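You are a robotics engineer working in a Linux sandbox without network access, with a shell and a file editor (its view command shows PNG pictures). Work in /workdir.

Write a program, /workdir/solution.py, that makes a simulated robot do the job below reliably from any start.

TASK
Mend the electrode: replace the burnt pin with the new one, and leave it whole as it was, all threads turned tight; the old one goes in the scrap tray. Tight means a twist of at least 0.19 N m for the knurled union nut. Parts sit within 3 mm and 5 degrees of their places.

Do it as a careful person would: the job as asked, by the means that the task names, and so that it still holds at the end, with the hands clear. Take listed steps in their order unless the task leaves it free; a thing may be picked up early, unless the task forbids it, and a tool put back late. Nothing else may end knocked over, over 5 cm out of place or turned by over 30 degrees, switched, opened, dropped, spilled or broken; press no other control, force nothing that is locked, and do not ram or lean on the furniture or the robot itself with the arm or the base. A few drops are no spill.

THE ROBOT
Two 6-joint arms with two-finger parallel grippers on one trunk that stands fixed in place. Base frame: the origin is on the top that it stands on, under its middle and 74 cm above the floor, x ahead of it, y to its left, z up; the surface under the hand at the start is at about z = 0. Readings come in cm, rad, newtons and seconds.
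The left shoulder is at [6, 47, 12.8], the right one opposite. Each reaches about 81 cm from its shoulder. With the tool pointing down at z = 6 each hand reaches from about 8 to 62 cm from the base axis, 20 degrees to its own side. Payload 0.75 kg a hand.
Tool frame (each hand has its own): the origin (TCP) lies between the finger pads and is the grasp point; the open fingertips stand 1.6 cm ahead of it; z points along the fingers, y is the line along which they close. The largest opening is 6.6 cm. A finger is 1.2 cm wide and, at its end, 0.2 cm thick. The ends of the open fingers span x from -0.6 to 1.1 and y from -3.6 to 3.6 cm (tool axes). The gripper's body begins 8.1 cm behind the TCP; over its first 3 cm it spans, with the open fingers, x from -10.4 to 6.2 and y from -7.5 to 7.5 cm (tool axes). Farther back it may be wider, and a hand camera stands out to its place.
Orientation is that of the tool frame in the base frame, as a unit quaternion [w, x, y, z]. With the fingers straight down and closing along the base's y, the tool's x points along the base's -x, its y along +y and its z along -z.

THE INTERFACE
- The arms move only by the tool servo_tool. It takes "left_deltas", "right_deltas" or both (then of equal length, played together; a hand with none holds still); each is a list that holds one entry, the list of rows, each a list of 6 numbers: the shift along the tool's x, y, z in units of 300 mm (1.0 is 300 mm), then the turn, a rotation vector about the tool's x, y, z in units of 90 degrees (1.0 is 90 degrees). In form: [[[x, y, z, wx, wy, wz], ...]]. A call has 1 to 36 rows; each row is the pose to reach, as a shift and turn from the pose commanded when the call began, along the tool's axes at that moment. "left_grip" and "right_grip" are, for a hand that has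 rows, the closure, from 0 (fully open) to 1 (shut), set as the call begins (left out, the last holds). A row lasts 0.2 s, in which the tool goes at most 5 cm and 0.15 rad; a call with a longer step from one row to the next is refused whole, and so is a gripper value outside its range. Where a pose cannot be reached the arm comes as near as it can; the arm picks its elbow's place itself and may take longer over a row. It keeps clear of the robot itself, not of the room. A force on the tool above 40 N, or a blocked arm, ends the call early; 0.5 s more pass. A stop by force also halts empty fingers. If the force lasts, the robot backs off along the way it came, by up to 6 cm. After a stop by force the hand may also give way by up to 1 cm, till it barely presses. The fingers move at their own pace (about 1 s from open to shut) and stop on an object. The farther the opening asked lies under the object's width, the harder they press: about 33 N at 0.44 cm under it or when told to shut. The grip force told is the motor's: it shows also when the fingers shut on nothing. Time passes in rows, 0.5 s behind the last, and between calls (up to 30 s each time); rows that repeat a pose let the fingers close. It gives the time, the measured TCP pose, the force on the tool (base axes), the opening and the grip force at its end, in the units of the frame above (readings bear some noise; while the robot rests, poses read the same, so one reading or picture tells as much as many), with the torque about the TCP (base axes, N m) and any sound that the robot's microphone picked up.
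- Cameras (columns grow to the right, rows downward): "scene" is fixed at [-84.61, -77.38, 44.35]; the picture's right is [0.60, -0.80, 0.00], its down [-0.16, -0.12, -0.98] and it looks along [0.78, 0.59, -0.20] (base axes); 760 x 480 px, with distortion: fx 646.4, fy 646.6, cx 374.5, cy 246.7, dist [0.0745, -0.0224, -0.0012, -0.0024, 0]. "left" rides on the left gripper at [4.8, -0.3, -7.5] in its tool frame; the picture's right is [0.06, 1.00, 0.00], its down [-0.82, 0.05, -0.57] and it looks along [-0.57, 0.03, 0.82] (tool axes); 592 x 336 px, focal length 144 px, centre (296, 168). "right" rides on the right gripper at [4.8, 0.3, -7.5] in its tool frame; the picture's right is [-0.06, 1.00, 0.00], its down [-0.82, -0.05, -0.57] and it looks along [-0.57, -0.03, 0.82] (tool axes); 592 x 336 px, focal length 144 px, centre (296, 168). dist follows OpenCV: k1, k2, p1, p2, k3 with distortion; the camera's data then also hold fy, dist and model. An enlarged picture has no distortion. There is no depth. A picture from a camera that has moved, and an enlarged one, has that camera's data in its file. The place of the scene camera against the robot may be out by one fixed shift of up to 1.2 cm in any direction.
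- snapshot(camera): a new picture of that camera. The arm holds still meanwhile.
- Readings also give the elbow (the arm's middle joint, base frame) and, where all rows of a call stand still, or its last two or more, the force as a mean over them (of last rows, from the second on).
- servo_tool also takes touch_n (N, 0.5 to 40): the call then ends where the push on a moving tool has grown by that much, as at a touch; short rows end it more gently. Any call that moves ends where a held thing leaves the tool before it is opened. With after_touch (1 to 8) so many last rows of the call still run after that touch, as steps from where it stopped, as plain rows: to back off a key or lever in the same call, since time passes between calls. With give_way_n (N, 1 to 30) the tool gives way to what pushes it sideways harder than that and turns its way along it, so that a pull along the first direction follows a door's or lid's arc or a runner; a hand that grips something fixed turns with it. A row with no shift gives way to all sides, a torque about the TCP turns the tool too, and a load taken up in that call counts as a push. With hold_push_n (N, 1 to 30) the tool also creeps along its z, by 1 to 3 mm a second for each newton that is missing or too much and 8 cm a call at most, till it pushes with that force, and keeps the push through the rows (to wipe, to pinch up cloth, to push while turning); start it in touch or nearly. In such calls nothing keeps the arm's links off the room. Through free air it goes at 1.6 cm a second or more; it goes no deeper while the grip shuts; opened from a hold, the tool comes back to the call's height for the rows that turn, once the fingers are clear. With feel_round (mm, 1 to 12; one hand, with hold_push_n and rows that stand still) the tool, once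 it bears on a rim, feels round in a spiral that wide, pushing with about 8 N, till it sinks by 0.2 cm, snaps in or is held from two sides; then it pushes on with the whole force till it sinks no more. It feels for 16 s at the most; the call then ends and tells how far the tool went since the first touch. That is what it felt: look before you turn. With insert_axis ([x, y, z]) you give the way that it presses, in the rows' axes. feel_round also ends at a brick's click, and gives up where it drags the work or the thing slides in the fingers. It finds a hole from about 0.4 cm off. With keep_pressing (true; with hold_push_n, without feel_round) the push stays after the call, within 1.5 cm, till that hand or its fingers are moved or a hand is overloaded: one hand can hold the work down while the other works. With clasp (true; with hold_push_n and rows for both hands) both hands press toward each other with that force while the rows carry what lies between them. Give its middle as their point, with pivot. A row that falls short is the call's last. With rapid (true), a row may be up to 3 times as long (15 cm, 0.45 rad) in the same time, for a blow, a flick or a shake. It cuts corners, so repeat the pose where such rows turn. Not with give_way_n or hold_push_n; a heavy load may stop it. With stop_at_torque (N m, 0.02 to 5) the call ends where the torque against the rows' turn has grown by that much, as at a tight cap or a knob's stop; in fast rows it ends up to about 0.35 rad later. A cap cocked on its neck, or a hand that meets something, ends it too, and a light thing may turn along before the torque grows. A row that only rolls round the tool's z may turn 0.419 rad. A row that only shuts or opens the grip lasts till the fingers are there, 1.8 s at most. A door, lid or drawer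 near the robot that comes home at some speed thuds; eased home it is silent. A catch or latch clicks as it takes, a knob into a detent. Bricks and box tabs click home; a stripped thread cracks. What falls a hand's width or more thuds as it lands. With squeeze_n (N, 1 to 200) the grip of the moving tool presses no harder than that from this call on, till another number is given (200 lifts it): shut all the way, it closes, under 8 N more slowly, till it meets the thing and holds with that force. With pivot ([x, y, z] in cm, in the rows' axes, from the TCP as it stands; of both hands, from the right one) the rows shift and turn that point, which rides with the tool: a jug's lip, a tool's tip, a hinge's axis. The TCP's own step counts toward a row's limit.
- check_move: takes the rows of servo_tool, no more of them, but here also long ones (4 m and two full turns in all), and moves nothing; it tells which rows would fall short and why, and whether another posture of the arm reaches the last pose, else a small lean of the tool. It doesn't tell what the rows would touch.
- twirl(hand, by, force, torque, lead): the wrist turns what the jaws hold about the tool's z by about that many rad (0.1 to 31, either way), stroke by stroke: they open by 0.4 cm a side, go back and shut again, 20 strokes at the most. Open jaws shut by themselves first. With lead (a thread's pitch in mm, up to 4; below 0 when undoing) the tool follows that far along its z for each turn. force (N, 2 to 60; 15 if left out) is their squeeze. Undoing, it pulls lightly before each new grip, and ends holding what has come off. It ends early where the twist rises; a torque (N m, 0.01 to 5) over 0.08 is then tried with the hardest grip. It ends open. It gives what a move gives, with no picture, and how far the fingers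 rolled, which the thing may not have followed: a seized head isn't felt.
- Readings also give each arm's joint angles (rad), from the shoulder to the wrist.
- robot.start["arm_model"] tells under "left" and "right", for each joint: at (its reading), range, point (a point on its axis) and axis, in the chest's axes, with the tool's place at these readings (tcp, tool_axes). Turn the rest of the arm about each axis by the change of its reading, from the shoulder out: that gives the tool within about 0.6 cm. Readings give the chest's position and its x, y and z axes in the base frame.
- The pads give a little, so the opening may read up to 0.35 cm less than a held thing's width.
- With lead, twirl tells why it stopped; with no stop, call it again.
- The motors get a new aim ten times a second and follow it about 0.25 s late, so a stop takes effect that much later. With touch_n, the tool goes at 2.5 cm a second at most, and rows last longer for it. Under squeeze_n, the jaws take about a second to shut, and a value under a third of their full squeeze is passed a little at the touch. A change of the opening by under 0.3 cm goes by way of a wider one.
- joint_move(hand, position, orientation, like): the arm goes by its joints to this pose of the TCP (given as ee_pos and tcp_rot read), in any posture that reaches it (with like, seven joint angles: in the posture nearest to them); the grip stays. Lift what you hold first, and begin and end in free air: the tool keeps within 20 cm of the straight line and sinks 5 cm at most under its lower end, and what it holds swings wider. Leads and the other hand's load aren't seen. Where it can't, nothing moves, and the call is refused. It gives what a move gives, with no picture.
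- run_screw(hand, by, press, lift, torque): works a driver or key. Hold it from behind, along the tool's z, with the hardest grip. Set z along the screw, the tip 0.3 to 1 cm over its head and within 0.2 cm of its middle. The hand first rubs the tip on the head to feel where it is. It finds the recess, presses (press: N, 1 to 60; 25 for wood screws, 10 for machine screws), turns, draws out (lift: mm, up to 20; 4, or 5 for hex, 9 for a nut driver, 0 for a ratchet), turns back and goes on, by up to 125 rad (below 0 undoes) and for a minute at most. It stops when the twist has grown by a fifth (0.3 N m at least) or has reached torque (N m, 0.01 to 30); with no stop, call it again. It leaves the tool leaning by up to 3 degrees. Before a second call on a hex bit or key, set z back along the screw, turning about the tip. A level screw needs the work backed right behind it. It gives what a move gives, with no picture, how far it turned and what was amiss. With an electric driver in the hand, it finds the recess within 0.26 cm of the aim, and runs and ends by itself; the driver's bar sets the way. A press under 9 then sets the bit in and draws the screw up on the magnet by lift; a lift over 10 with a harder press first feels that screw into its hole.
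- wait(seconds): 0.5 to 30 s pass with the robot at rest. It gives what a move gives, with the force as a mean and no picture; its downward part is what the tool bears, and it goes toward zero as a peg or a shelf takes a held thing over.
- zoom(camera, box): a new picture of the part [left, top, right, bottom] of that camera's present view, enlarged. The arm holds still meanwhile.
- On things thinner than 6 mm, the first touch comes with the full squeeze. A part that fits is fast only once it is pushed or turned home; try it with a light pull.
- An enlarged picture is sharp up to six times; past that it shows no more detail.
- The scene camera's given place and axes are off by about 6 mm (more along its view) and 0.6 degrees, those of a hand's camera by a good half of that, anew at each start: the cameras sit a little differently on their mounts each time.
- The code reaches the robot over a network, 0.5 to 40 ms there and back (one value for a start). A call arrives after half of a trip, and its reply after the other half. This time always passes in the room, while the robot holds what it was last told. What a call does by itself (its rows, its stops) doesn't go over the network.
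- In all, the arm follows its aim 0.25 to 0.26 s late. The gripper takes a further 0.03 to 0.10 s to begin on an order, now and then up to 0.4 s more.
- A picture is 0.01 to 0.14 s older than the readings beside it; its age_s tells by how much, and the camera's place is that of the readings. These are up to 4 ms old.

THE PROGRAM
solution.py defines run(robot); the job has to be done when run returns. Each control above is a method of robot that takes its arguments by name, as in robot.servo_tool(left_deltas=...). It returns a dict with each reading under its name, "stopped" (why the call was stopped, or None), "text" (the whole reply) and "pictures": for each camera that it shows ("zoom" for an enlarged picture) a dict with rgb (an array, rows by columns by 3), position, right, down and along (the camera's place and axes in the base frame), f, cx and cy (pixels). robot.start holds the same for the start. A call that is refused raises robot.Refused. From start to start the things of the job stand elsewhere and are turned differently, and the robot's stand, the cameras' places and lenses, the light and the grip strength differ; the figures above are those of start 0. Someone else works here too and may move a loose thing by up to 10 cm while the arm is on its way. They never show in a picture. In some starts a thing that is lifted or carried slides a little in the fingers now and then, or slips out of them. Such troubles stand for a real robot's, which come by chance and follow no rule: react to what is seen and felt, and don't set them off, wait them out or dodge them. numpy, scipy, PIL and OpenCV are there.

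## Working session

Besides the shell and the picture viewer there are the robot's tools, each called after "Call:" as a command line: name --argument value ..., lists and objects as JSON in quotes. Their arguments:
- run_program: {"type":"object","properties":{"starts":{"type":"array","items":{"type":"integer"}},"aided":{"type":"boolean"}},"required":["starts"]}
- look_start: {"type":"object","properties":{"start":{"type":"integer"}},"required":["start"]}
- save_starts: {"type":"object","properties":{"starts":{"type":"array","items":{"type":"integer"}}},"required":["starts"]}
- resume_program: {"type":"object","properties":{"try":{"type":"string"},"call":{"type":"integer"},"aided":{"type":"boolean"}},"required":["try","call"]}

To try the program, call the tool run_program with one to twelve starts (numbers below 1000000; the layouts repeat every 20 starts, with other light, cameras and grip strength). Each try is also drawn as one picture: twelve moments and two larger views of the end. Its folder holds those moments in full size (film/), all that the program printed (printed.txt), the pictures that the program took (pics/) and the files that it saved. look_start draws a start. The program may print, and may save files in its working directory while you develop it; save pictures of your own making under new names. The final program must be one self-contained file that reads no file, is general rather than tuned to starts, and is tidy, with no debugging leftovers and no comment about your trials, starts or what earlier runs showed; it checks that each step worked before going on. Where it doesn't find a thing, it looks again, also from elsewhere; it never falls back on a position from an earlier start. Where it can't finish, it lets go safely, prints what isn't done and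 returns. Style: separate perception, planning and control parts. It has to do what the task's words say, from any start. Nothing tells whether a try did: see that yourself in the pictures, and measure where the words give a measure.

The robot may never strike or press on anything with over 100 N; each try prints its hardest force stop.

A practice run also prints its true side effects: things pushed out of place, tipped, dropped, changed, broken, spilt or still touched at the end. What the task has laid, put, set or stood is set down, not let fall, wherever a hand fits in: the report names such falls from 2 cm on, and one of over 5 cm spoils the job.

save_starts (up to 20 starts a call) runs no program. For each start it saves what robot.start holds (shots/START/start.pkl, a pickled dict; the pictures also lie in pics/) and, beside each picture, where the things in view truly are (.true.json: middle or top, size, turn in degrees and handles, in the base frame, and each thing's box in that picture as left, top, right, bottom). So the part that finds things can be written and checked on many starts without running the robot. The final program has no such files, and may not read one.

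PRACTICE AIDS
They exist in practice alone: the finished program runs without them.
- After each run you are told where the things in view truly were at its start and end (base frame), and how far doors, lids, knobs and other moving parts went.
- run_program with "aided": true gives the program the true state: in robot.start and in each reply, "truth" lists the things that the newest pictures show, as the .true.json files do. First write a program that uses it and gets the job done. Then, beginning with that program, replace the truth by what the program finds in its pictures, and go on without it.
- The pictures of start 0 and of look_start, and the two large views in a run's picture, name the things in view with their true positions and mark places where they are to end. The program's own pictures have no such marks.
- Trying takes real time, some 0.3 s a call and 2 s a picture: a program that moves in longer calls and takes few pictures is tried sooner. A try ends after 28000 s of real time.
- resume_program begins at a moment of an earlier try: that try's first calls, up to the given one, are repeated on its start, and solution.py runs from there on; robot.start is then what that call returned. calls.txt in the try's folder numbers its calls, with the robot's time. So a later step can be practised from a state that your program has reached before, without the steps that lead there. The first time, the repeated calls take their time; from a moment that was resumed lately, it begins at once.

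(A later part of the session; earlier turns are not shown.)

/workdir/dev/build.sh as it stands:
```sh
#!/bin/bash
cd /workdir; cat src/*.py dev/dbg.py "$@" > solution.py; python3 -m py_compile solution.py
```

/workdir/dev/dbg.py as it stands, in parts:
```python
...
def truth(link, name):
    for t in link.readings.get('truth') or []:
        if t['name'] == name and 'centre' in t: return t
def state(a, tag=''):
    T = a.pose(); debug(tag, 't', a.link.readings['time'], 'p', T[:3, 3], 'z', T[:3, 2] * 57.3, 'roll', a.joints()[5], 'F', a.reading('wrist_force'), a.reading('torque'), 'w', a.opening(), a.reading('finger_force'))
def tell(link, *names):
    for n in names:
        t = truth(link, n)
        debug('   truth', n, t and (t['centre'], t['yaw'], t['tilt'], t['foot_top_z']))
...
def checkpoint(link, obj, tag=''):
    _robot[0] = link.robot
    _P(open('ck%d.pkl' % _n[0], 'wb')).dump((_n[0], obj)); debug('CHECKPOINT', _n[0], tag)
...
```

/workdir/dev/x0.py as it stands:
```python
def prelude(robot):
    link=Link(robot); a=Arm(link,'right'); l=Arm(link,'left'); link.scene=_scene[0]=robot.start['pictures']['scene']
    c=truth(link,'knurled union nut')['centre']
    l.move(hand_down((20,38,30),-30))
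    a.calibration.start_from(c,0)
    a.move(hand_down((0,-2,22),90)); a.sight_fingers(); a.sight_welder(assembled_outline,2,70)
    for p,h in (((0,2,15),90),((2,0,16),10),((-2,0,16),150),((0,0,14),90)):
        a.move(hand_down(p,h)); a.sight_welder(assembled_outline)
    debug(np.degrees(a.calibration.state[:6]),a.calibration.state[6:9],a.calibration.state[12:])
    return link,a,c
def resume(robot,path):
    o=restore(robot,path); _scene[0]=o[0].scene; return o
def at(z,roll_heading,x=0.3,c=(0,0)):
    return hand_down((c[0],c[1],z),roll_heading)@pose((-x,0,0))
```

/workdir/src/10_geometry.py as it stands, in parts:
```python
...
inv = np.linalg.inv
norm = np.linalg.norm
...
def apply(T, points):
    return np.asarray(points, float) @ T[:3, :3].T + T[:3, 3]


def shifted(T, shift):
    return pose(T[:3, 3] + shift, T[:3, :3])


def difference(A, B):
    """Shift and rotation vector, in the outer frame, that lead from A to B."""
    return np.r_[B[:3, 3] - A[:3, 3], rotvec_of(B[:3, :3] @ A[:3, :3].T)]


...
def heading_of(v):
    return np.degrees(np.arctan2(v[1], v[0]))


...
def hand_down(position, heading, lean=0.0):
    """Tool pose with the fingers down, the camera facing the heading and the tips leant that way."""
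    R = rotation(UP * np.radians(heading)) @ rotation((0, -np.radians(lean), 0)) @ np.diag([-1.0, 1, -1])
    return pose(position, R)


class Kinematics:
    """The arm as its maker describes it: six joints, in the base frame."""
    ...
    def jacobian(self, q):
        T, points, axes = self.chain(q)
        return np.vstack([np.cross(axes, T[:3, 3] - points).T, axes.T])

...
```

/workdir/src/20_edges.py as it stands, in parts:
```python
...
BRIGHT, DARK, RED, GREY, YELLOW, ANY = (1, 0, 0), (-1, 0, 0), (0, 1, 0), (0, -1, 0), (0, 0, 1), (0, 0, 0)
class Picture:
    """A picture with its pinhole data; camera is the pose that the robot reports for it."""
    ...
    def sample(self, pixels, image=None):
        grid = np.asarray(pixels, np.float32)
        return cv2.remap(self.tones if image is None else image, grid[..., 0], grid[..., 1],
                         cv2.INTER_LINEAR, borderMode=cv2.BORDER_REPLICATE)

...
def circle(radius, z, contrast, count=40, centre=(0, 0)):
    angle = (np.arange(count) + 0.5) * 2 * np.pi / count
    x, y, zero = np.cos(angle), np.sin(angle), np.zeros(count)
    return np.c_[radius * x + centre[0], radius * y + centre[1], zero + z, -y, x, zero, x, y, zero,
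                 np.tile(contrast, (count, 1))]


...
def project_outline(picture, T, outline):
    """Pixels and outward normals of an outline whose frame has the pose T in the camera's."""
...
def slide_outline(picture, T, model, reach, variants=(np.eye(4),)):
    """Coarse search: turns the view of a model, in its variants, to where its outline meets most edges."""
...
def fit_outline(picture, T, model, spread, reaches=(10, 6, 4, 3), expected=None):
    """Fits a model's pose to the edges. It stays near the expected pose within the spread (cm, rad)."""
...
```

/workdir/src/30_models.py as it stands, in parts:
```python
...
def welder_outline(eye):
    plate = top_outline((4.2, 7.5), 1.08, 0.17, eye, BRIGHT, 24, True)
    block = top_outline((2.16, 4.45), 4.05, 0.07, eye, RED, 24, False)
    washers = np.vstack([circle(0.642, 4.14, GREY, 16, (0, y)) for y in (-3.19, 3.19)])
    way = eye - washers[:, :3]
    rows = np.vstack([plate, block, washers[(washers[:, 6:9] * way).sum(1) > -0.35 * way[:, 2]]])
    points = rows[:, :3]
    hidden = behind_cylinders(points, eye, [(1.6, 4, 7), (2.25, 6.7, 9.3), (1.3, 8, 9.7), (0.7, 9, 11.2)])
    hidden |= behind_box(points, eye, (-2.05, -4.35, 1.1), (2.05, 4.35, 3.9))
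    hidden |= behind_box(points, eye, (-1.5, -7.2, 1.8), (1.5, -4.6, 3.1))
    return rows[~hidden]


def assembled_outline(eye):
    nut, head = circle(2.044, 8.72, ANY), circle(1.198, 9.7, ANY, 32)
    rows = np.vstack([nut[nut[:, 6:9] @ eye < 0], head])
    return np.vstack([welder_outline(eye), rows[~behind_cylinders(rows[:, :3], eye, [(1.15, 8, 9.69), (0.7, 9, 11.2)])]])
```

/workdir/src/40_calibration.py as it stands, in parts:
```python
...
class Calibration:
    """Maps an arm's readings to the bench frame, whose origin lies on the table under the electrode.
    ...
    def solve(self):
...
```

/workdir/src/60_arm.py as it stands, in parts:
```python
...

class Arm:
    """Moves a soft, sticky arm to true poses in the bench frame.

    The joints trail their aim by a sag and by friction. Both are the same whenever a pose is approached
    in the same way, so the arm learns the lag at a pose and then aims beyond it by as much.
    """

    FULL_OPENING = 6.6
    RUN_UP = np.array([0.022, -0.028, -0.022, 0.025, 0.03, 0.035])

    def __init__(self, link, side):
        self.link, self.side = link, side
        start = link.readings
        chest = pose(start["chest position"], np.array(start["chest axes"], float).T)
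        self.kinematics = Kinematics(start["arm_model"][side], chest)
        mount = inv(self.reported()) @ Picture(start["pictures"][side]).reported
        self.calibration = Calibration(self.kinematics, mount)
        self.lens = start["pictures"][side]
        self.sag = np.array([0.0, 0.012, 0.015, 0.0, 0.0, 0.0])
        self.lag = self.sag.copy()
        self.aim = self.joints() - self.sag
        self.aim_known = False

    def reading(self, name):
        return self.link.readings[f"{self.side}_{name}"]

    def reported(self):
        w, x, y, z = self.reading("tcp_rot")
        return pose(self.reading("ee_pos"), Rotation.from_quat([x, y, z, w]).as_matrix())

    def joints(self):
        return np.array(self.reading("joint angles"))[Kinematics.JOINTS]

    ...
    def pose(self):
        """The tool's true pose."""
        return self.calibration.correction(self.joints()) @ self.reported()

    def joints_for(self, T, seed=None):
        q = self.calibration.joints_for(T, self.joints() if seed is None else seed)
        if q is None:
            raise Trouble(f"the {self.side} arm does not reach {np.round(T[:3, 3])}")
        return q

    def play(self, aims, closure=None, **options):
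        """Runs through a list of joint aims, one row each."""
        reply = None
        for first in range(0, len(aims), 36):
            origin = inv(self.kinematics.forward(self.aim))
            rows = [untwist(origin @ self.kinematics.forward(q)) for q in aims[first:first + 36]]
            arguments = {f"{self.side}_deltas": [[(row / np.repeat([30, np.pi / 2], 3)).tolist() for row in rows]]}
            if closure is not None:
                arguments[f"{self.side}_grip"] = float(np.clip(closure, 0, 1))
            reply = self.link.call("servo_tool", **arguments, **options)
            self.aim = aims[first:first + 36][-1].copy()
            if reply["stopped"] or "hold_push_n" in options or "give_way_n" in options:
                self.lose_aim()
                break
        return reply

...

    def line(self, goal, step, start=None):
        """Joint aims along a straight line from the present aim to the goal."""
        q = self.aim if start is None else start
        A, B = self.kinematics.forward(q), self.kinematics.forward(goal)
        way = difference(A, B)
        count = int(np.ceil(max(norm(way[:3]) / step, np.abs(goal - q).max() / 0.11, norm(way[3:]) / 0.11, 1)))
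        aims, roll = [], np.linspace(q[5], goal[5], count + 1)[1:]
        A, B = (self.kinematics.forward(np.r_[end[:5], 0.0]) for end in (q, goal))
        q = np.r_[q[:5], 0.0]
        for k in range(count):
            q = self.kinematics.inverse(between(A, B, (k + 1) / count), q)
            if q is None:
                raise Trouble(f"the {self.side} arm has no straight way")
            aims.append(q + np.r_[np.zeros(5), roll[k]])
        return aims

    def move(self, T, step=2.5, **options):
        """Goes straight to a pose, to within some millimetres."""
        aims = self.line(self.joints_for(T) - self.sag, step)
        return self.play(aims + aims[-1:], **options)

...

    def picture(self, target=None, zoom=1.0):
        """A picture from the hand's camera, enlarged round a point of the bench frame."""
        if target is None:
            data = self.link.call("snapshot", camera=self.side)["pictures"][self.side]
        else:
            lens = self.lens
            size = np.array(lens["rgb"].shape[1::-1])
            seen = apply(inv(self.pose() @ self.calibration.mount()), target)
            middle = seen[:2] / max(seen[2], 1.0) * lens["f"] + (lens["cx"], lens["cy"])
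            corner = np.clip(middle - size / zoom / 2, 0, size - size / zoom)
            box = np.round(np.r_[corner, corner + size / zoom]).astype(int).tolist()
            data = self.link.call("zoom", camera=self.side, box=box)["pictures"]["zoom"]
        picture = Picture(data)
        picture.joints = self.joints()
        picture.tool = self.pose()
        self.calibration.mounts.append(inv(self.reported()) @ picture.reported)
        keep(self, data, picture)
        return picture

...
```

View /workdir/runs/010_start3/film.png

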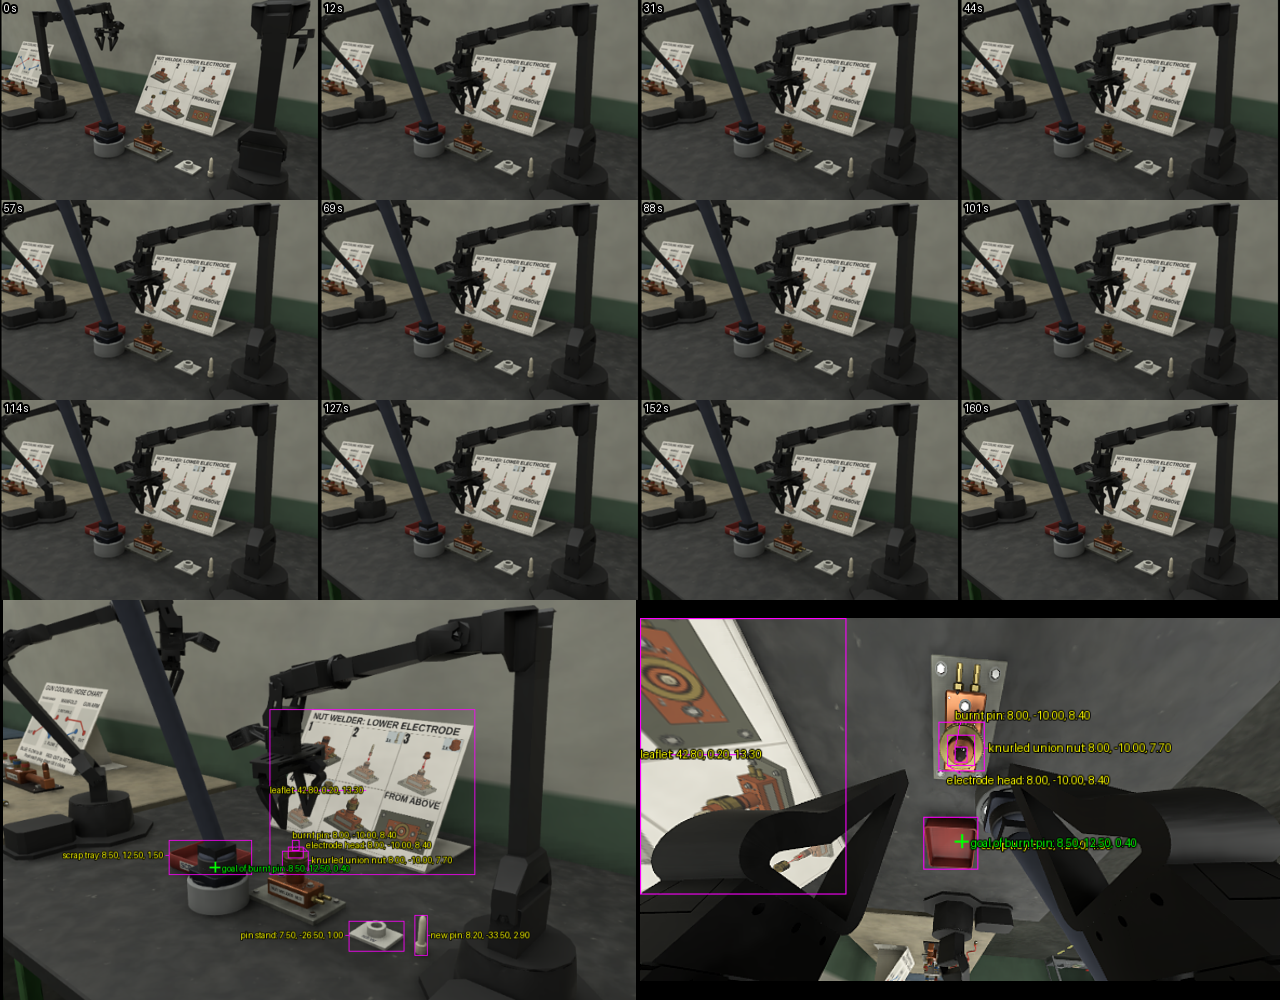

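```bash
cd /workdir
cat > dev/lib.py <<'E'
import glob, pickle, sys
for _f in sorted(glob.glob('/workdir/src/*.py')): exec(compile(open(_f).read(), _f, 'exec'))
np.set_printoptions(precision=3, suppress=True, linewidth=200)
def debug(*a): pass
def load(run, k):
    p = pickle.load(open('/workdir/runs/%s/p%03d.pkl' % (run, k), 'rb')); p['pic'] = Picture(p['data']); return p
def draw(pic, pts, colour=(0,255,0), im=None, s=2):
    im = cv2.resize(pic.rgb, None, fx=s, fy=s, interpolation=cv2.INTER_CUBIC) if im is None else im
    for x, y in pts:
        if abs(x) < 1e4 and abs(y) < 1e4: cv2.circle(im, (int((x+.5)*s*8), int((y+.5)*s*8)), 8, colour, -1, cv2.LINE_AA, 3)
    return im
def save(ims, path='/tmp/m1.png', cols=2):
    h = max(i.shape[0] for i in ims); w = max(i.shape[1] for i in ims)
    M = np.zeros((h*((len(ims)+cols-1)//cols), w*cols, 3), np.uint8)
    for k, i in enumerate(ims): M[k//cols*h:k//cols*h+i.shape[0], k%cols*w:k%cols*w+i.shape[1]] = i
    cv2.imwrite(path, M[..., ::-1])
E
cat > dev/t9.py <<'E'
exec(open('/workdir/dev/lib.py').read())
from scipy.ndimage import maximum_filter
def rz(p, c, zs, rs):
    pic=p['pic']; T=inv(p['camera'])@pose(c)
    g=[cv2.Sobel(pic.tones,-1,dx,1-dx)/8 for dx in (1,0)]
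    M=np.zeros((len(zs),len(rs)))
    for i,z in enumerate(zs):
        for j,r in enumerate(rs):
            px,n=project_outline(pic,T,circle(r,z,ANY,60))
            s=pic.sample(px[None],g[0])[0]*n[:,:1]+pic.sample(px[None],g[1])[0]*n[:,1:]
            M[i,j]=np.minimum(norm(s,axis=1),.05).mean()
    pk=np.argwhere((M==maximum_filter(M,(7,3)))&(M>.5*M.max()))
    print(sorted([(round(M[i,j]*1e3),round(rs[j],2),round(zs[i],2)) for i,j in pk],reverse=True)[:10])
    return M
for k,c,zs in ((11,(0,0,0),np.arange(6.8,8.2,.03)),(6,(0,0,0),np.arange(7.2,10.2,.03)),(7,(0,0,0),np.arange(7.2,10.2,.03))):
    p=load('009_start17',k); rz(p,c,zs,np.arange(.4,1.7,.015))
def free(run,k,r,z,c,con=ANY):
    p=load(run,k); T=inv(p['camera'])@pose(c); o=circle(r,z,con,60)
    T=slide_outline(p['pic'],T,lambda e:o,30); f=fit_outline(p['pic'],T,lambda e:o,[.5,.5,.5,.001,.001,.001]); print(k,r,(p['camera']@f.T)[:3,3],f.share); return p,(p['camera']@f.T)[:3,3]
for r in (1.25,1.3,1.35): free('009_start17',5,r,1.95,(-8,-7.5,0),DARK)
for r in (1.25,1.3,1.35): free('009_start17',4,r,1.95,(-8,-7.5,0),DARK)
p,c=free('009_start17',4,2.0,1.95,(-8,-7.5,0),BRIGHT)
for k in (4,5):
    rz(load('009_start17',k),(c[0],c[1],0),np.arange(1.2,2.4,.03),np.arange(1,2.3,.015))
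E
python3 dev/t9.py
```

```text
[(50, np.float64(1.42), np.float64(7.7)), (50, np.float64(1.42), np.float64(7.67)), (50, np.float64(0.91), np.float64(7.7)), (50, np.float64(0.91), np.float64(7.67)), (50, np.float64(0.84), np.float64(7.46)), (49, np.float64(0.87), np.float64(7.46)), (44, np.float64(1.47), np.float64(7.52)), (41, np.float64(1.66), np.float64(7.04)), (40, np.float64(0.75), np.float64(7.04)), (37, np.float64(0.81), np.float64(8.0))]
[(50, np.float64(1.12), np.float64(9.81)), (46, np.float64(1.21), np.float64(9.75)), (41, np.float64(0.61), np.float64(9.75)), (41, np.float64(0.58), np.float64(10.05)), (38, np.float64(1.59), np.float64(8.82)), (38, np.float64(1.44), np.float64(9.12)), (37, np.float64(1.65), np.float64(8.73)), (37, np.float64(1.45), np.float64(8.19)), (37, np.float64(1.29), np.float64(10.05)), (36, np.float64(1.48), np.float64(7.98))]
[(42, np.float64(1.18), np.float64(9.78)), (40, np.float64(0.57), np.float64(9.84)), (38, np.float64(1.36), np.float64(7.2)), (37, np.float64(1.45), np.float64(7.35)), (37, np.float64(1.11), np.float64(9.93)), (36, np.float64(1.32), np.float64(7.26)), (36, np.float64(1.26), np.float64(7.44)), (36, np.float64(1.08), np.float64(7.92)), (36, np.float64(0.48), np.float64(9.6)), (36, np.float64(0.4), np.float64(9.45))]
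5 1.25 [-8.012 -7.736  0.121] 0.9166666666666666
5 1.3 [-8.004 -7.547 -0.633] 0.9333333333333333
5 1.35 [-8.015 -7.499 -0.525] 1.0
4 1.25 [-7.937 -7.658 -0.071] 0.7
4 1.3 [-7.967 -7.435 -0.402] 0.7
4 1.35 [-7.948 -7.476 -0.173] 0.9333333333333333
4 2.0 [-7.961 -7.631  0.077] 0.9
[(50, np.float64(2.09), np.float64(1.95)), (50, np.float64(2.09), np.float64(1.92)), (50, np.float64(2.08), np.float64(1.92)), (50, np.float64(1.24), np.float64(1.92)), (50, np.float64(1.24), np.float64(1.89)), (50, np.float64(1.22), np.float64(1.95)), (50, np.float64(1.22), np.float64(1.92)), (50, np.float64(1.22), np.float64(1.89)), (50, np.float64(1.21), np.float64(1.98)), (50, np.float64(1.21), np.float64(1.95))]
[(50, np.float64(2.08), np.float64(1.77)), (50, np.float64(2.05), np.float64(2.1)), (50, np.float64(1.3), np.float64(1.95)), (50, np.float64(1.3), np.float64(1.92)), (50, np.float64(1.28), np.float64(2.07)), (50, np.float64(1.28), np.float64(2.04)), (50, np.float64(1.28), np.float64(2.01)), (50, np.float64(1.28), np.float64(1.98)), (50, np.float64(1.28), np.float64(1.95)), (50, np.float64(1.28), np.float64(1.92))]
```

```bash
cd /workdir; python3 - <<'E'
from PIL import Image
P='runs/009_start17/pics/'
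ims=[Image.open(P+'175_zoom.png').crop((320,0,540,480)),Image.open(P+'155_zoom.png').crop((320,0,560,480)),Image.open(P+'180_zoom.png').crop((320,0,540,480))]
M=Image.new('RGB',(680*2,960)); x=0
for i in ims: M.paste(i.resize((i.width*2,960),Image.BICUBIC).point(lambda v:255*(v/255)**.6),(x,0)); x+=i.width*2
M.save('/tmp/m1.png')
E
cat runs/009_start17/pics/175_zoom.json; grep -l "new pin" runs/00[234]*/pics/*.json | head; ls runs/002_start0/pics runs/003_start10/pics | head -70
```

```text
{"position": [21.35, -92.17, 32.73], "right": [0.9987, 0.0502, 0.0], "down": [0.0103, -0.2046, -0.9788], "along": [-0.0491, 0.9776, -0.2048], "f": 4363.5, "cx": 86.4, "cy": 11.5, "age_s": 0.036}runs/002_start0/pics:
000_left.json
000_left.png
000_right.json
000_right.png
000_scene.json
000_scene.png
001_zoom.json
001_zoom.png
002_zoom.json
002_zoom.png
003_zoom.json
003_zoom.png
004_zoom.json
004_zoom.png
005_zoom.json
005_zoom.png
006_zoom.json
006_zoom.png
007_zoom.json
007_zoom.png
008_zoom.json
008_zoom.png
009_zoom.json
009_zoom.png
010_zoom.json
010_zoom.png

runs/003_start10/pics:
000_left.json
000_left.png
000_right.json
000_right.png
000_scene.json
000_scene.png
005_right.json
005_right.png
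006_zoom.json
006_zoom.png
010_right.json
010_right.png
011_zoom.json
011_zoom.png
012_zoom.json
012_zoom.png
071_zoom.json
071_zoom.png
072_zoom.json
072_zoom.png
076_zoom.json
076_zoom.png
077_zoom.json
077_zoom.png
081_zoom.json
081_zoom.png
082_zoom.json
082_zoom.png
085_zoom.json
085_zoom.png
086_zoom.json
086_zoom.png
```

View /tmp/m1.png

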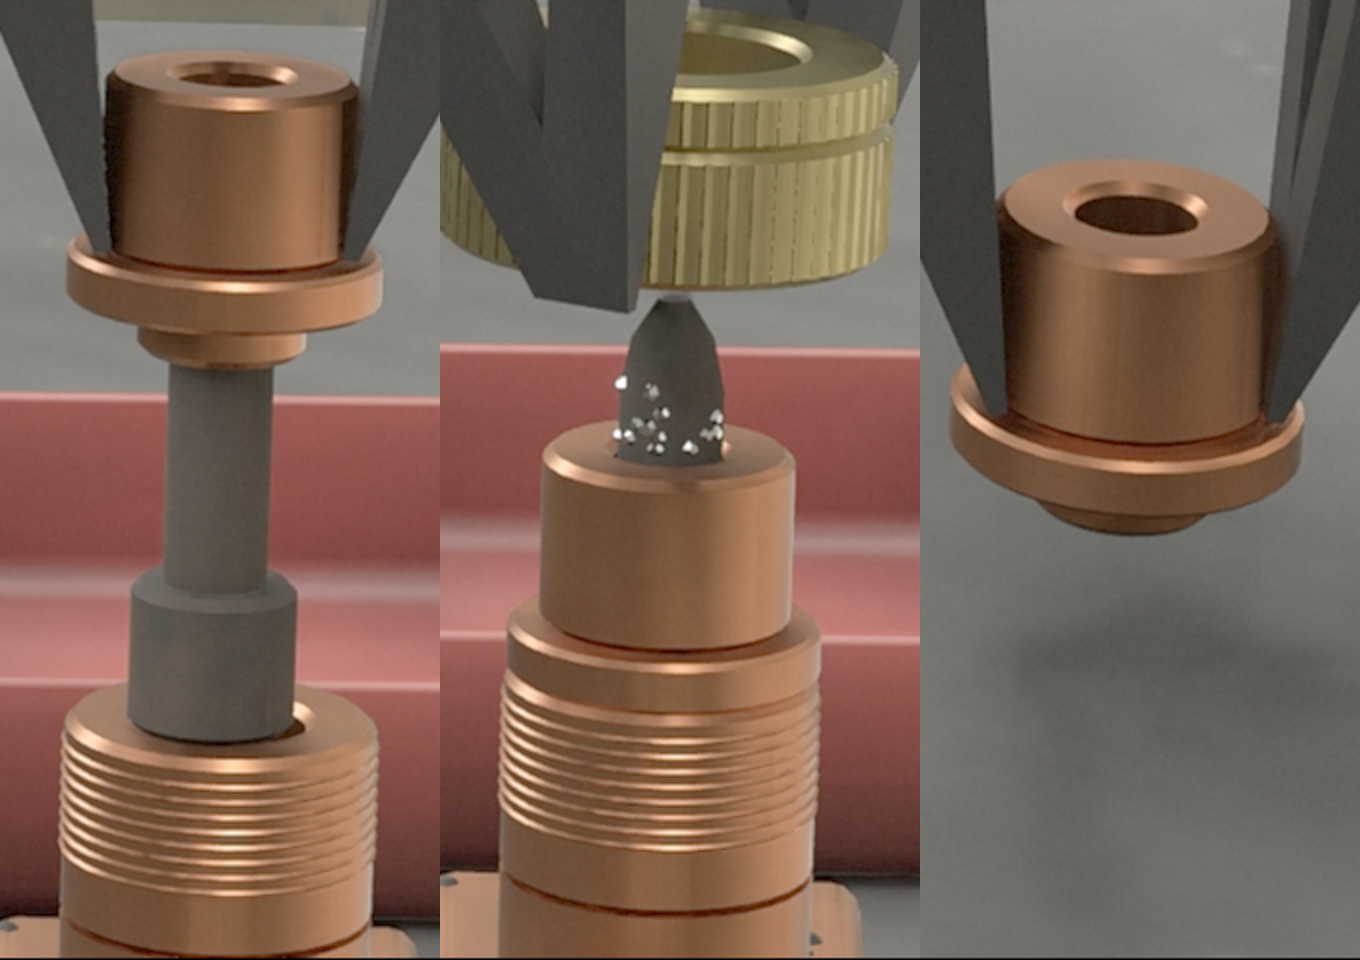

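```bash
cd /workdir
python3 - <<'E'
s=open('src/60_arm.py').read()
a=s.index('class Arm:'); b=s.index('    def reading(self')
s=s[:a]+'''class Arm:
    """Moves a soft, sticky arm to true poses in the bench frame.

    The joints trail their aim by friction and by a sag. A slight tremble of the aim overcomes the
    friction; the sag is learnt in free air, and the arm aims beyond its goal by as much.
    """

    FULL_OPENING = 6.6
    TREMBLE = np.array([0.009, 0.016, -0.009, 0.005, 0.007, 0.012])
    FADE = (1.0, 0.9, 0.8, 0.7, 0.55, 0.0)

    def __init__(self, link, side):
        self.link, self.side = link, side
        start = link.readings
        chest = pose(start["chest position"], np.array(start["chest axes"], float).T)
        self.kinematics = Kinematics(start["arm_model"][side], chest)
        mount = inv(self.reported()) @ Picture(start["pictures"][side]).reported
        self.calibration = Calibration(self.kinematics, mount)
        self.lens = start["pictures"][side]
        self.sag = np.array([0.0, 0.012, 0.01, 0.0, 0.0, 0.0])
        self.aim = self.joints() - self.sag

'''+s[b:]
a=s.index('            if reply["stopped"] or "hold'); b=s.index('    def line(self')
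s=s[:a]+'''            if reply["stopped"]:
                self.aim = self.joints()
                break
        return reply

'''+s[b:]
s=s.replace("np.abs(goal - q).max() / 0.11, norm(way[3:]) / 0.11, 1","np.abs(goal - q).max() / 0.1, norm(way[3:]) / 0.1, 1")
a=s.index('    def move(self'); b=s.index('    def picture(self')
s=s[:a]+'''    def travel(self, T, step=2.5):
        """Goes straight to a pose through free air, to within a centimetre."""
        aims = self.line(self.joints_for(T) - self.sag, step)
        return self.play(aims + aims[-1:])

    def tremble(self, aims, **options):
        strength = [1.0] * len(aims) + list(self.FADE)
        aims = aims + aims[-1:] * len(self.FADE)
        return self.play([aim + self.TREMBLE * share * (-1) ** k for k, (aim, share) in enumerate(zip(aims, strength))],
                         **options)

    def glide(self, T, step=0.25):
        """Goes slowly and straight to a pose, yielding to what it touches. Returns how far off it stays."""
        self.tremble(self.line(self.joints_for(T) - self.sag, step))
        miss = self.pose()[:3, 3] - T[:3, 3]
        debug("glide", T[:3, 3], "miss", miss, np.degrees(difference(T, self.pose())[3:]))
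        return miss

    def learn_sag(self, T, gain):
        welder = self.calibration.welder()
        error = difference(welder @ T, welder @ self.pose())
        self.sag += gain * np.linalg.solve(self.kinematics.jacobian(self.joints()), error)

    def settle(self, T, tolerance=0.08, step=0.5, tries=7):
        """Brings the tool to a pose in free air, to within the tolerance (cm)."""
        for attempt in range(tries):
            miss = self.glide(T, step)
            self.learn_sag(T, 0.9 if norm(miss) > 0.25 else 0.5)
            if norm(miss * (1, 1, 0.5)) < tolerance:
                break
        debug("  sag", self.sag * 1e3)
        return norm(miss)

    def grip(self, opening, **options):
        return self.play([self.aim] * 6, 1 - opening / self.FULL_OPENING, **options)

'''+s[b:]
open('src/60_arm.py','w').write(s)
s=open('src/30_models.py').read()
s=s.replace('(4.2, 7.5), 1.08','(4.2, 7.5), 1.0').replace('4.45), 4.05','4.45), 3.98').replace('0.642, 4.14','0.642, 4.07').replace('circle(2.044, 8.72, ANY), circle(1.198, 9.7,','circle(2.044, 8.64, ANY), circle(1.198, 9.62,').replace('(1.15, 8, 9.69)','(1.15, 8, 9.6)')
open('src/30_models.py','w').write(s)
E
sed -i 's/\.move(/.travel(/g' dev/x0.py
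cat > dev/x5.py <<'E'
N,H,B,P='knurled union nut','electrode head','burnt pin','new pin'
def stroke(a,z0,z1,h0,h1,X=.2,**k):
    n=int(np.ceil(abs(h1-h0)/5.7)); q=a.aim+a.sag; aims=[]
    for s in np.linspace(0,1,n+1)[1:]:
        q=a.joints_for(at(z0+(z1-z0)*s,h0+(h1-h0)*s,X),q); aims.append(q-a.sag)
    r=a.tremble(aims,**k); debug('   roll lag',(a.joints()-a.aim-a.sag)[5]*1e3); return r
def back(a,h):
    q=a.aim.copy(); goal=a.joints_for(at(a.pose()[2,3],h,.2),np.r_[q[:5],np.radians(a.az-h)])[5]-a.sag[5]
    n=int(np.ceil(abs(goal-q[5])/.38)); a.play([np.r_[q[:5],r] for r in np.linspace(q[5],goal,n+1)[1:]])
def bench(a,name):
    a.picture(); t=truth(a.link,name); return apply(inv(a.calibration.welder()),t['centre'])
def put(a,xy,z,name,X=.2):
    a.travel(at(15,90,X,xy)); a.picture(apply(a.pose(),(0,0,1.2)),3.6); a.travel(at(z+2,90,X,xy)); a.settle(at(z+.8,90,X,xy),.2)
    a.glide(at(z-.35,90,X,xy)); state(a,'down'); a.picture(); tell(a.link,name); a.grip(6.6); a.glide(at(z+3,90,X,xy),.5); a.picture((*xy,1),4); tell(a.link,name); a.travel(at(14,90,X,xy)); a.picture((*xy,1),5)
def run(robot):
    link,a,c=prelude(robot); a.az=np.degrees(a.joints()[0]); X=.2
    h0=a.az-145; z=8.6
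    a.travel(at(12,h0+60,X)); a.travel(at(12,h0,X)); a.settle(at(11,h0,X),.2)
    for s in range(14):
        a.settle(at(z,h0,X),.12); a.grip(0); state(a,'grip'); z0=a.pose()[2,3]
        stroke(a,z0,z0+.5,h0,h0+180); state(a,'turned'); a.picture((0,0,9),4); tell(link,N)
        if a.pose()[2,3]>z0+.3: break
        a.glide(at(z0+.075,h0+180,X)); a.grip(6.6); back(a,h0); z+=.075
    T=a.pose()
    for zz in (10.5,12,14.5): G=at(zz,h0+180,X); a.glide(G); a.learn_sag(G,.5)
    a.picture((0,0,12),3.6); tell(link,N,H,B)
    nxy=(-8,-8) if c[0]>10 else (9,-7); hxy=(7,-11) if c[0]>10 else (8,-14)
    put(a,nxy,1.9,N)
    a.travel(at(14,90,X)); a.picture((0,0,9),6)
    checkpoint(link,(link,a,c,nxy,hxy))
    a.settle(at(12,90,X),.15); a.settle(at(9.9,90,X)); a.grip(0); state(a,'head'); a.picture((0,0,9),5); T=a.pose()
    for dz in (.8,1.6,2.5,3.4,5):
        G=shifted(T,(0,0,dz)); a.glide(G); a.learn_sag(G,.5); a.picture(apply(a.pose(),(0,0,1.2)),5); tell(link,H,B)
    put(a,hxy,2.9,H)
    a.travel(at(14,90,X)); a.picture((0,0,9),6); a.grip(3.5)
    a.settle(at(12,90,X),.15); a.settle(at(10.1,90,X)); a.grip(0); state(a,'pin'); a.picture((0,0,9),5); T=a.pose()
    for dz in (1,2.4,4):
        G=shifted(T,(0,0,dz)); a.glide(G); a.learn_sag(G,.5)
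    a.picture(apply(a.pose(),(0,0,1.2)),5); tell(link,B)
    checkpoint(link,(link,a,c,nxy,hxy))
    a.travel(at(17,90,X)); a.picture(); a.picture((.5,22.5,1),2.5)
    az=heading_of(np.r_[np.array(c[:2])+(.5,22.5)-(6,-47),0])
    def lay(z): 
        T=hand_down((0,0,0),az,42); return shifted(T,np.array([.5,23,z])-apply(T,(.2,0,4.6)))
    a.travel(lay(9)); a.picture(); a.settle(lay(2.2),.3); a.glide(lay(.7)); state(a,'in tray'); a.picture(); tell(link,B); a.grip(3); a.picture(); tell(link,B); a.travel(lay(9)); a.picture((.5,22.5,1),3); tell(link,B)
    a.travel(at(17,90,X)); a.grip(6.6); a.travel(at(14,90,X)); a.picture((0,0,7.5),6)
    checkpoint(link,(link,a,c,nxy,hxy))
E
dev/build.sh dev/x0.py dev/x5.py
```

```text
(no output)
```

Call:
run_program --starts '[17,0,12]' --aided true

```text
start 17: the program ran to its end; ended at 341 s after 170 calls; force stops 0; side effects: none; picture: runs/011_start17/film.png
truly, at the start (base frame, cm): new pin middle [21.6, -35.2, 2.9], turned -66.0 degrees; electrode head middle [23.0, -10.0, 8.4], turned -90.0 degrees; knurled union nut middle [23.0, -10.0, 7.7], turned -90.0 degrees; burnt pin middle [23.0, -10.0, 8.4], turned -90.0 degrees; scrap tray top [23.5, 12.5, 0.4], turned -87.0 degrees; pin stand middle [22.5, -26.5, 1.0], turned -90.0 degrees; leaflet middle [48.4, -11.4, 13.3], turned -69.0 degrees
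truly, at the end (base frame, cm): new pin middle [21.6, -35.2, 2.9], turned -66.0 degrees; electrode head middle [29.7, -21.2, 1.4], turned -56.0 degrees; knurled union nut middle [14.9, -17.8, 1.0], turned 75.0 degrees; burnt pin middle [22.2, 9.2, 1.1], turned -4.0 degrees; scrap tray top [23.5, 12.5, 0.4], turned -87.0 degrees; pin stand middle [22.5, -26.5, 1.0], turned -90.0 degrees; leaflet middle [48.4, -11.4, 13.3], turned -69.0 degrees; scrap tray middle [23.5, 12.5, 1.5], turned -87.0 degrees

start 0: the program ran to its end; ended at 326 s after 164 calls; force stops 0; side effects: none; picture: runs/011_start0/film.png
truly, at the start (base frame, cm): new pin middle [18.1, -18.8, 2.9], turned -79.0 degrees; electrode head middle [8.0, -10.0, 8.4], turned -90.0 degrees; knurled union nut middle [8.0, -10.0, 7.7], turned -90.0 degrees; burnt pin middle [8.0, -10.0, 8.4], turned -90.0 degrees; pin stand middle [7.5, -26.5, 1.0], turned -90.0 degrees; leaflet middle [33.1, -1.5, 13.3], turned -91.0 degrees
truly, at the end (base frame, cm): new pin middle [18.5, -19.5, 2.9], turned -73.0 degrees; electrode head middle [15.8, -23.7, 1.4], turned -48.0 degrees; knurled union nut middle [17.0, -17.0, 1.0], turned 45.0 degrees; burnt pin middle [8.5, 9.4, 1.1], turned 137.0 degrees; scrap tray top [8.5, 12.5, 0.4], turned -87.0 degrees; pin stand middle [7.5, -26.5, 1.0], turned -90.0 degrees; leaflet middle [33.1, -1.5, 13.3], turned -91.0 degrees; scrap tray middle [8.5, 12.5, 1.5], turned -87.0 degrees

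start 12: the program ran to its end; ended at 323 s after 161 calls; force stops 0; side effects: none; picture: runs/011_start12/film.png
truly, at the start (base frame, cm): new pin middle [8.0, -26.1, 2.9], turned 164.0 degrees; electrode head middle [23.0, 0.0, 8.4], turned -90.0 degrees; knurled union nut middle [23.0, 0.0, 7.7], turned -90.0 degrees; burnt pin middle [23.0, 0.0, 8.4], turned -90.0 degrees; scrap tray top [23.5, 22.5, 0.4], turned -87.0 degrees; leaflet middle [47.7, -12.4, 13.3], turned -82.0 degrees; pin stand middle [22.5, -16.5, 1.0], turned -90.0 degrees; scrap tray middle [23.5, 22.5, 1.5], turned -87.0 degrees
truly, at the end (base frame, cm): new pin middle [8.0, -26.1, 2.9], turned 164.0 degrees; electrode head middle [29.9, -11.0, 1.4], turned -88.0 degrees; knurled union nut middle [15.0, -7.9, 1.0], turned -105.0 degrees; burnt pin middle [23.0, 19.3, 1.1], turned 161.0 degrees; scrap tray top [23.5, 22.5, 0.4], turned -87.0 degrees; pin stand middle [22.5, -16.5, 1.0], turned -90.0 degrees; scrap tray middle [23.5, 22.5, 1.5], turned -87.0 degrees; leaflet middle [47.7, -12.4, 13.3], turned -82.0 degrees
```

```bash
cd /workdir; grep -v "^  pic" runs/011_start17/out.txt | cut -c1-170 | sed -n '8,24p;78,200p'
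```

```text
glide [ 0.04 -0.2  11.  ] miss [-0.04 -0.   -0.05] [-0.    0.32  0.03]
  sag [-0.73 12.7   9.9   2.61  0.52 -1.89]
glide [ 0.04 -0.2   8.6 ] miss [ 0.19  0.17 -0.03] [ 0.42 -0.09 -0.13]
glide [ 0.04 -0.2   8.6 ] miss [-0.08  0.02 -0.07] [-0.31 -0.05  0.04]
  sag [-1.98 17.19  5.43  2.62 -3.82 -1.42]
grip t 37.2 p [ 0.08 -0.16  8.54] z [  0.13  -0.23 -57.3 ] roll 2.574 F [0.5, 2.2, 0.4] [-0.07, -0.34, -0.01] w 4.05 33.1
   roll lag -2.701
turned t 45.9 p [-0.02  0.38  8.61] z [ -0.01   0.34 -57.3 ] roll -0.564 F [2.9, 4.7, -4.2] [0.31, 0.2, 0.04] w 4.01 31.2
   truth knurled union nut ([23.0, -10.0, 7.7], 86.0, 0, [6.8, 8.7])
glide [-0.04  0.2   8.62] miss [ 0.02  0.19 -0.01] [0.34 0.01 0.04]
glide [ 0.04 -0.2   8.67] miss [-0.15  0.08 -0.3 ] [-0.4   0.03  0.28]
glide [ 0.04 -0.2   8.67] miss [-0.02 -0.12  0.03] [-0.32  0.1  -0.03]
  sag [ 2.67 24.56  4.06 -0.04 -1.01  0.09]
grip t 58.5 p [ 0.11 -0.29  8.7 ] z [ -0.11  -0.16 -57.3 ] roll 2.574 F [0.3, -0.3, -0.9] [0.28, -0.21, 0.02] w 4.01 32.5
   roll lag -3.699
turned t 67.4 p [-0.02  0.39  8.8 ] z [ -0.32   0.31 -57.3 ] roll -0.565 F [-0.5, 0.1, -4.5] [0.39, -0.03, -0.03] w 4.01 32.8
   truth knurled union nut ([23.0, -10.0, 7.8], -95.0, 0, [6.9, 8.8])
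   truth knurled union nut ([23.0, -10.1, 13.2], 85.0, 0, [12.2, 14.2])
   truth electrode head ([23.0, -10.0, 8.4], -58.0, 0, [7.0, 9.7])
   truth burnt pin ([23.0, -10.0, 8.4], -90.0, 0, [5.5, 11.2])
glide [-8.  -7.8  2.7] miss [0.1  0.41 0.41] [ 0.99 -0.36  0.01]
glide [-8.  -7.8  2.7] miss [-0.12 -0.18  0.02] [-0.21  0.38 -0.15]
glide [-8.  -7.8  2.7] miss [0.08 0.   0.  ] [ 0.27 -0.29  0.17]
  sag [-2.03 16.86 10.58  2.02 -8.37 -1.08]
glide [-8.   -7.8   1.55] miss [0.01 0.21 0.48] [ 0.26 -0.13 -0.01]
down t 228.0 p [-7.99 -7.59  2.03] z [  0.13   0.26 -57.3 ] roll -0.246 F [-2.3, -5.4, 6.7] [-0.02, -0.19, -0.04] w 4.0 33.0
   truth knurled union nut ([14.8, -17.8, 1.0], 75.0, 0, [0.0, 1.9])
glide [-8.  -7.8  4.9] miss [-0.07 -0.32 -0.17] [-0.77  0.03  0.07]
   truth knurled union nut ([14.9, -17.8, 1.0], 75.0, 0, [0.0, 1.9])
CHECKPOINT 106 
glide [ 0.   0.2 12. ] miss [-0.08 -0.05 -0.  ] [-0.25  0.06  0.06]
  sag [-1.17 17.09 10.31  1.66 -6.1  -0.7 ]
glide [0.  0.2 9.9] miss [-0.05 -0.14 -0.01] [-0.18  0.12 -0.  ]
glide [0.  0.2 9.9] miss [-0.01 -0.11 -0.16] [-0.26  0.04 -0.01]
glide [0.  0.2 9.9] miss [-0.04 -0.11 -0.15] [-0.26  0.21 -0.  ]
glide [0.  0.2 9.9] miss [ 0.06 -0.05 -0.07] [-0.18 -0.04  0.08]
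glide [0.  0.2 9.9] miss [ 0.03  0.17 -0.02] [ 0.22  0.04 -0.16]
glide [0.  0.2 9.9] miss [-0.03  0.09 -0.06] [-0.1  -0.12  0.16]
glide [0.  0.2 9.9] miss [-0.04  0.05 -0.06] [-0.1   0.05 -0.16]
  sag [-0.6  23.12 11.37  1.06 -5.36  0.98]
head t 256.8 p [0.02 0.3  9.84] z [  0.12   0.06 -57.3 ] roll -0.379 F [3.4, 8.8, 0.5] [-0.09, 0.01, 0.0] w 2.23 32.6
glide [ 0.02  0.3  10.64] miss [-0.03 -0.07 -0.21] [-0.16  0.17 -0.06]
   truth electrode head ([23.0, -10.1, 8.9], -56.0, 0, [7.6, 10.3])
   truth burnt pin ([23.0, -10.1, 8.5], -87.0, 2, [5.7, 11.4])
glide [ 0.02  0.3  11.44] miss [ 0.03 -0.05 -0.17] [-0.32  0.03  0.05]
   truth electrode head ([23.0, -10.1, 9.8], -56.0, 0, [8.4, 11.1])
   truth burnt pin ([23.0, -10.0, 8.4], -95.0, 1, [5.5, 11.2])
glide [ 0.02  0.3  12.34] miss [-0.04 -0.09 -0.16] [-0.15  0.03 -0.01]
   truth electrode head ([23.0, -10.1, 10.7], -56.0, 0, [9.3, 12.0])
   truth burnt pin ([23.0, -10.0, 8.4], -97.0, 2, [5.5, 11.2])
glide [ 0.02  0.3  13.24] miss [-0.07 -0.2  -0.06] [-0.23  0.11  0.1 ]
   truth electrode head ([22.9, -10.2, 11.6], -56.0, 0, [10.3, 13.0])
   truth burnt pin ([23.0, -10.1, 8.4], -97.0, 2, [5.5, 11.3])
glide [ 0.02  0.3  14.84] miss [-0.11 -0.15 -0.14] [-0.3   0.21 -0.01]
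   truth electrode head ([22.9, -10.1, 13.2], -56.0, 0, [11.8, 14.5])
   truth burnt pin ([23.0, -10.0, 8.4], -97.0, 0, [5.5, 11.2])
glide [  7.  -10.8   3.7] miss [0.1  0.43 0.57] [ 0.78 -0.59 -0.07]
glide [  7.  -10.8   3.7] miss [ 0.32 -0.02  0.12] [-0.04 -0.28  0.08]
glide [  7.  -10.8   3.7] miss [ 0.05 -0.05 -0.11] [ 0.13  0.05 -0.25]
  sag [-2.54 17.69  9.36 -0.52 -5.06  1.63]
glide [  7.   -10.8    2.55] miss [0.01 0.1  0.33] [ 0.27 -0.29  0.05]
down t 283.0 p [  7.01 -10.7    2.88] z [  0.29   0.27 -57.3 ] roll -0.689 F [-1.9, -2.3, 4.7] [-0.05, 0.04, 0.02] w 2.23 33.3
   truth electrode head ([29.7, -21.1, 1.4], -56.0, 0, [0.0, 2.7])
glide [  7.  -10.8   5.9] miss [-0.28 -0.27 -0.25] [-0.4   0.49  0.14]
   truth electrode head ([29.7, -21.2, 1.4], -56.0, 0, [0.0, 2.7])
glide [ 0.   0.2 12. ] miss [-0.04 -0.05  0.01] [0.15 0.14 0.14]
  sag [-3.1  16.25 11.2   1.13 -6.22 -0.62]
glide [ 0.   0.2 10.1] miss [-0.02  0.08  0.05] [-0.01 -0.04  0.08]
glide [ 0.   0.2 10.1] miss [-0.1  -0.16 -0.16] [-0.42  0.22  0.08]
glide [ 0.   0.2 10.1] miss [-0.08 -0.   -0.17] [-0.1   0.05 -0.  ]
glide [ 0.   0.2 10.1] miss [-0.11 -0.03 -0.14] [-0.26  0.05  0.  ]
glide [ 0.   0.2 10.1] miss [ 0.03 -0.03 -0.11] [-0.1  -0.12  0.  ]
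  sag [ 0.08 20.2  15.11 -0.85 -6.41  1.81]
pin t 310.2 p [-0.01  0.18  9.99] z [  0.04  -0.01 -57.3 ] roll -0.38 F [2.3, 5.8, -0.3] [-0.13, 0.01, 0.02] w 0.87 33.1
glide [-0.01  0.18 10.99] miss [ 0.02 -0.05 -0.19] [-0.24  0.1   0.02]
glide [-0.01  0.18 12.39] miss [-0.05 -0.05 -0.09] [-0.07  0.11 -0.01]
glide [-0.01  0.18 13.99] miss [ 0.06 -0.07 -0.05] [-0.07  0.28 -0.04]
   truth burnt pin ([23.0, -10.0, 12.3], -98.0, 1, [9.5, 15.2])
CHECKPOINT 154 
glide [-0.33 20.19  5.75] miss [-0.14  0.14  0.38] [0.22 0.09 0.15]
  sag [-0.39 18.66 12.9   8.09 -1.03 -5.97]
glide [-0.33 20.19  4.25] miss [-0.2   0.13 -0.01] [0.07 0.28 0.11]
in tray t 330.9 p [-0.52 20.32  4.25] z [ 10.55  36.85 -42.59] roll 0.066 F [-2.4, -2.3, -0.1] [0.14, -0.03, -0.03] w 0.87 33.6
   truth burnt pin ([23.0, 11.2, 3.0], -117.0, 43, [0.3, 5.7])
   truth burnt pin ([22.2, 9.2, 1.1], -4.0, 95, [-0.3, 2.4])
   truth burnt pin ([22.2, 9.2, 1.1], -4.0, 95, [-0.3, 2.4])
CHECKPOINT 170 
```

```bash
cd /workdir
cat > dev/sheet.py <<'E'
exec(open('/workdir/dev/lib.py').read())
run=sys.argv[1]; ks=eval(sys.argv[2]); cols=int(sys.argv[3]) if len(sys.argv)>3 else 4; s=float(sys.argv[4]) if len(sys.argv)>4 else .75
ims=[]
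for k in ks:
    try: p=load(run,k)
    except FileNotFoundError: break
    im=cv2.resize(p['pic'].rgb,None,fx=s,fy=s,interpolation=cv2.INTER_AREA).copy(); cv2.putText(im,str(k),(2,14),0,.5,(255,255,0),1); ims.append(im)
save(ims,cols=cols)
E
python3 dev/sheet.py 011_start12 "range(12,44)" 5 .65
```

```text
(no output)
```

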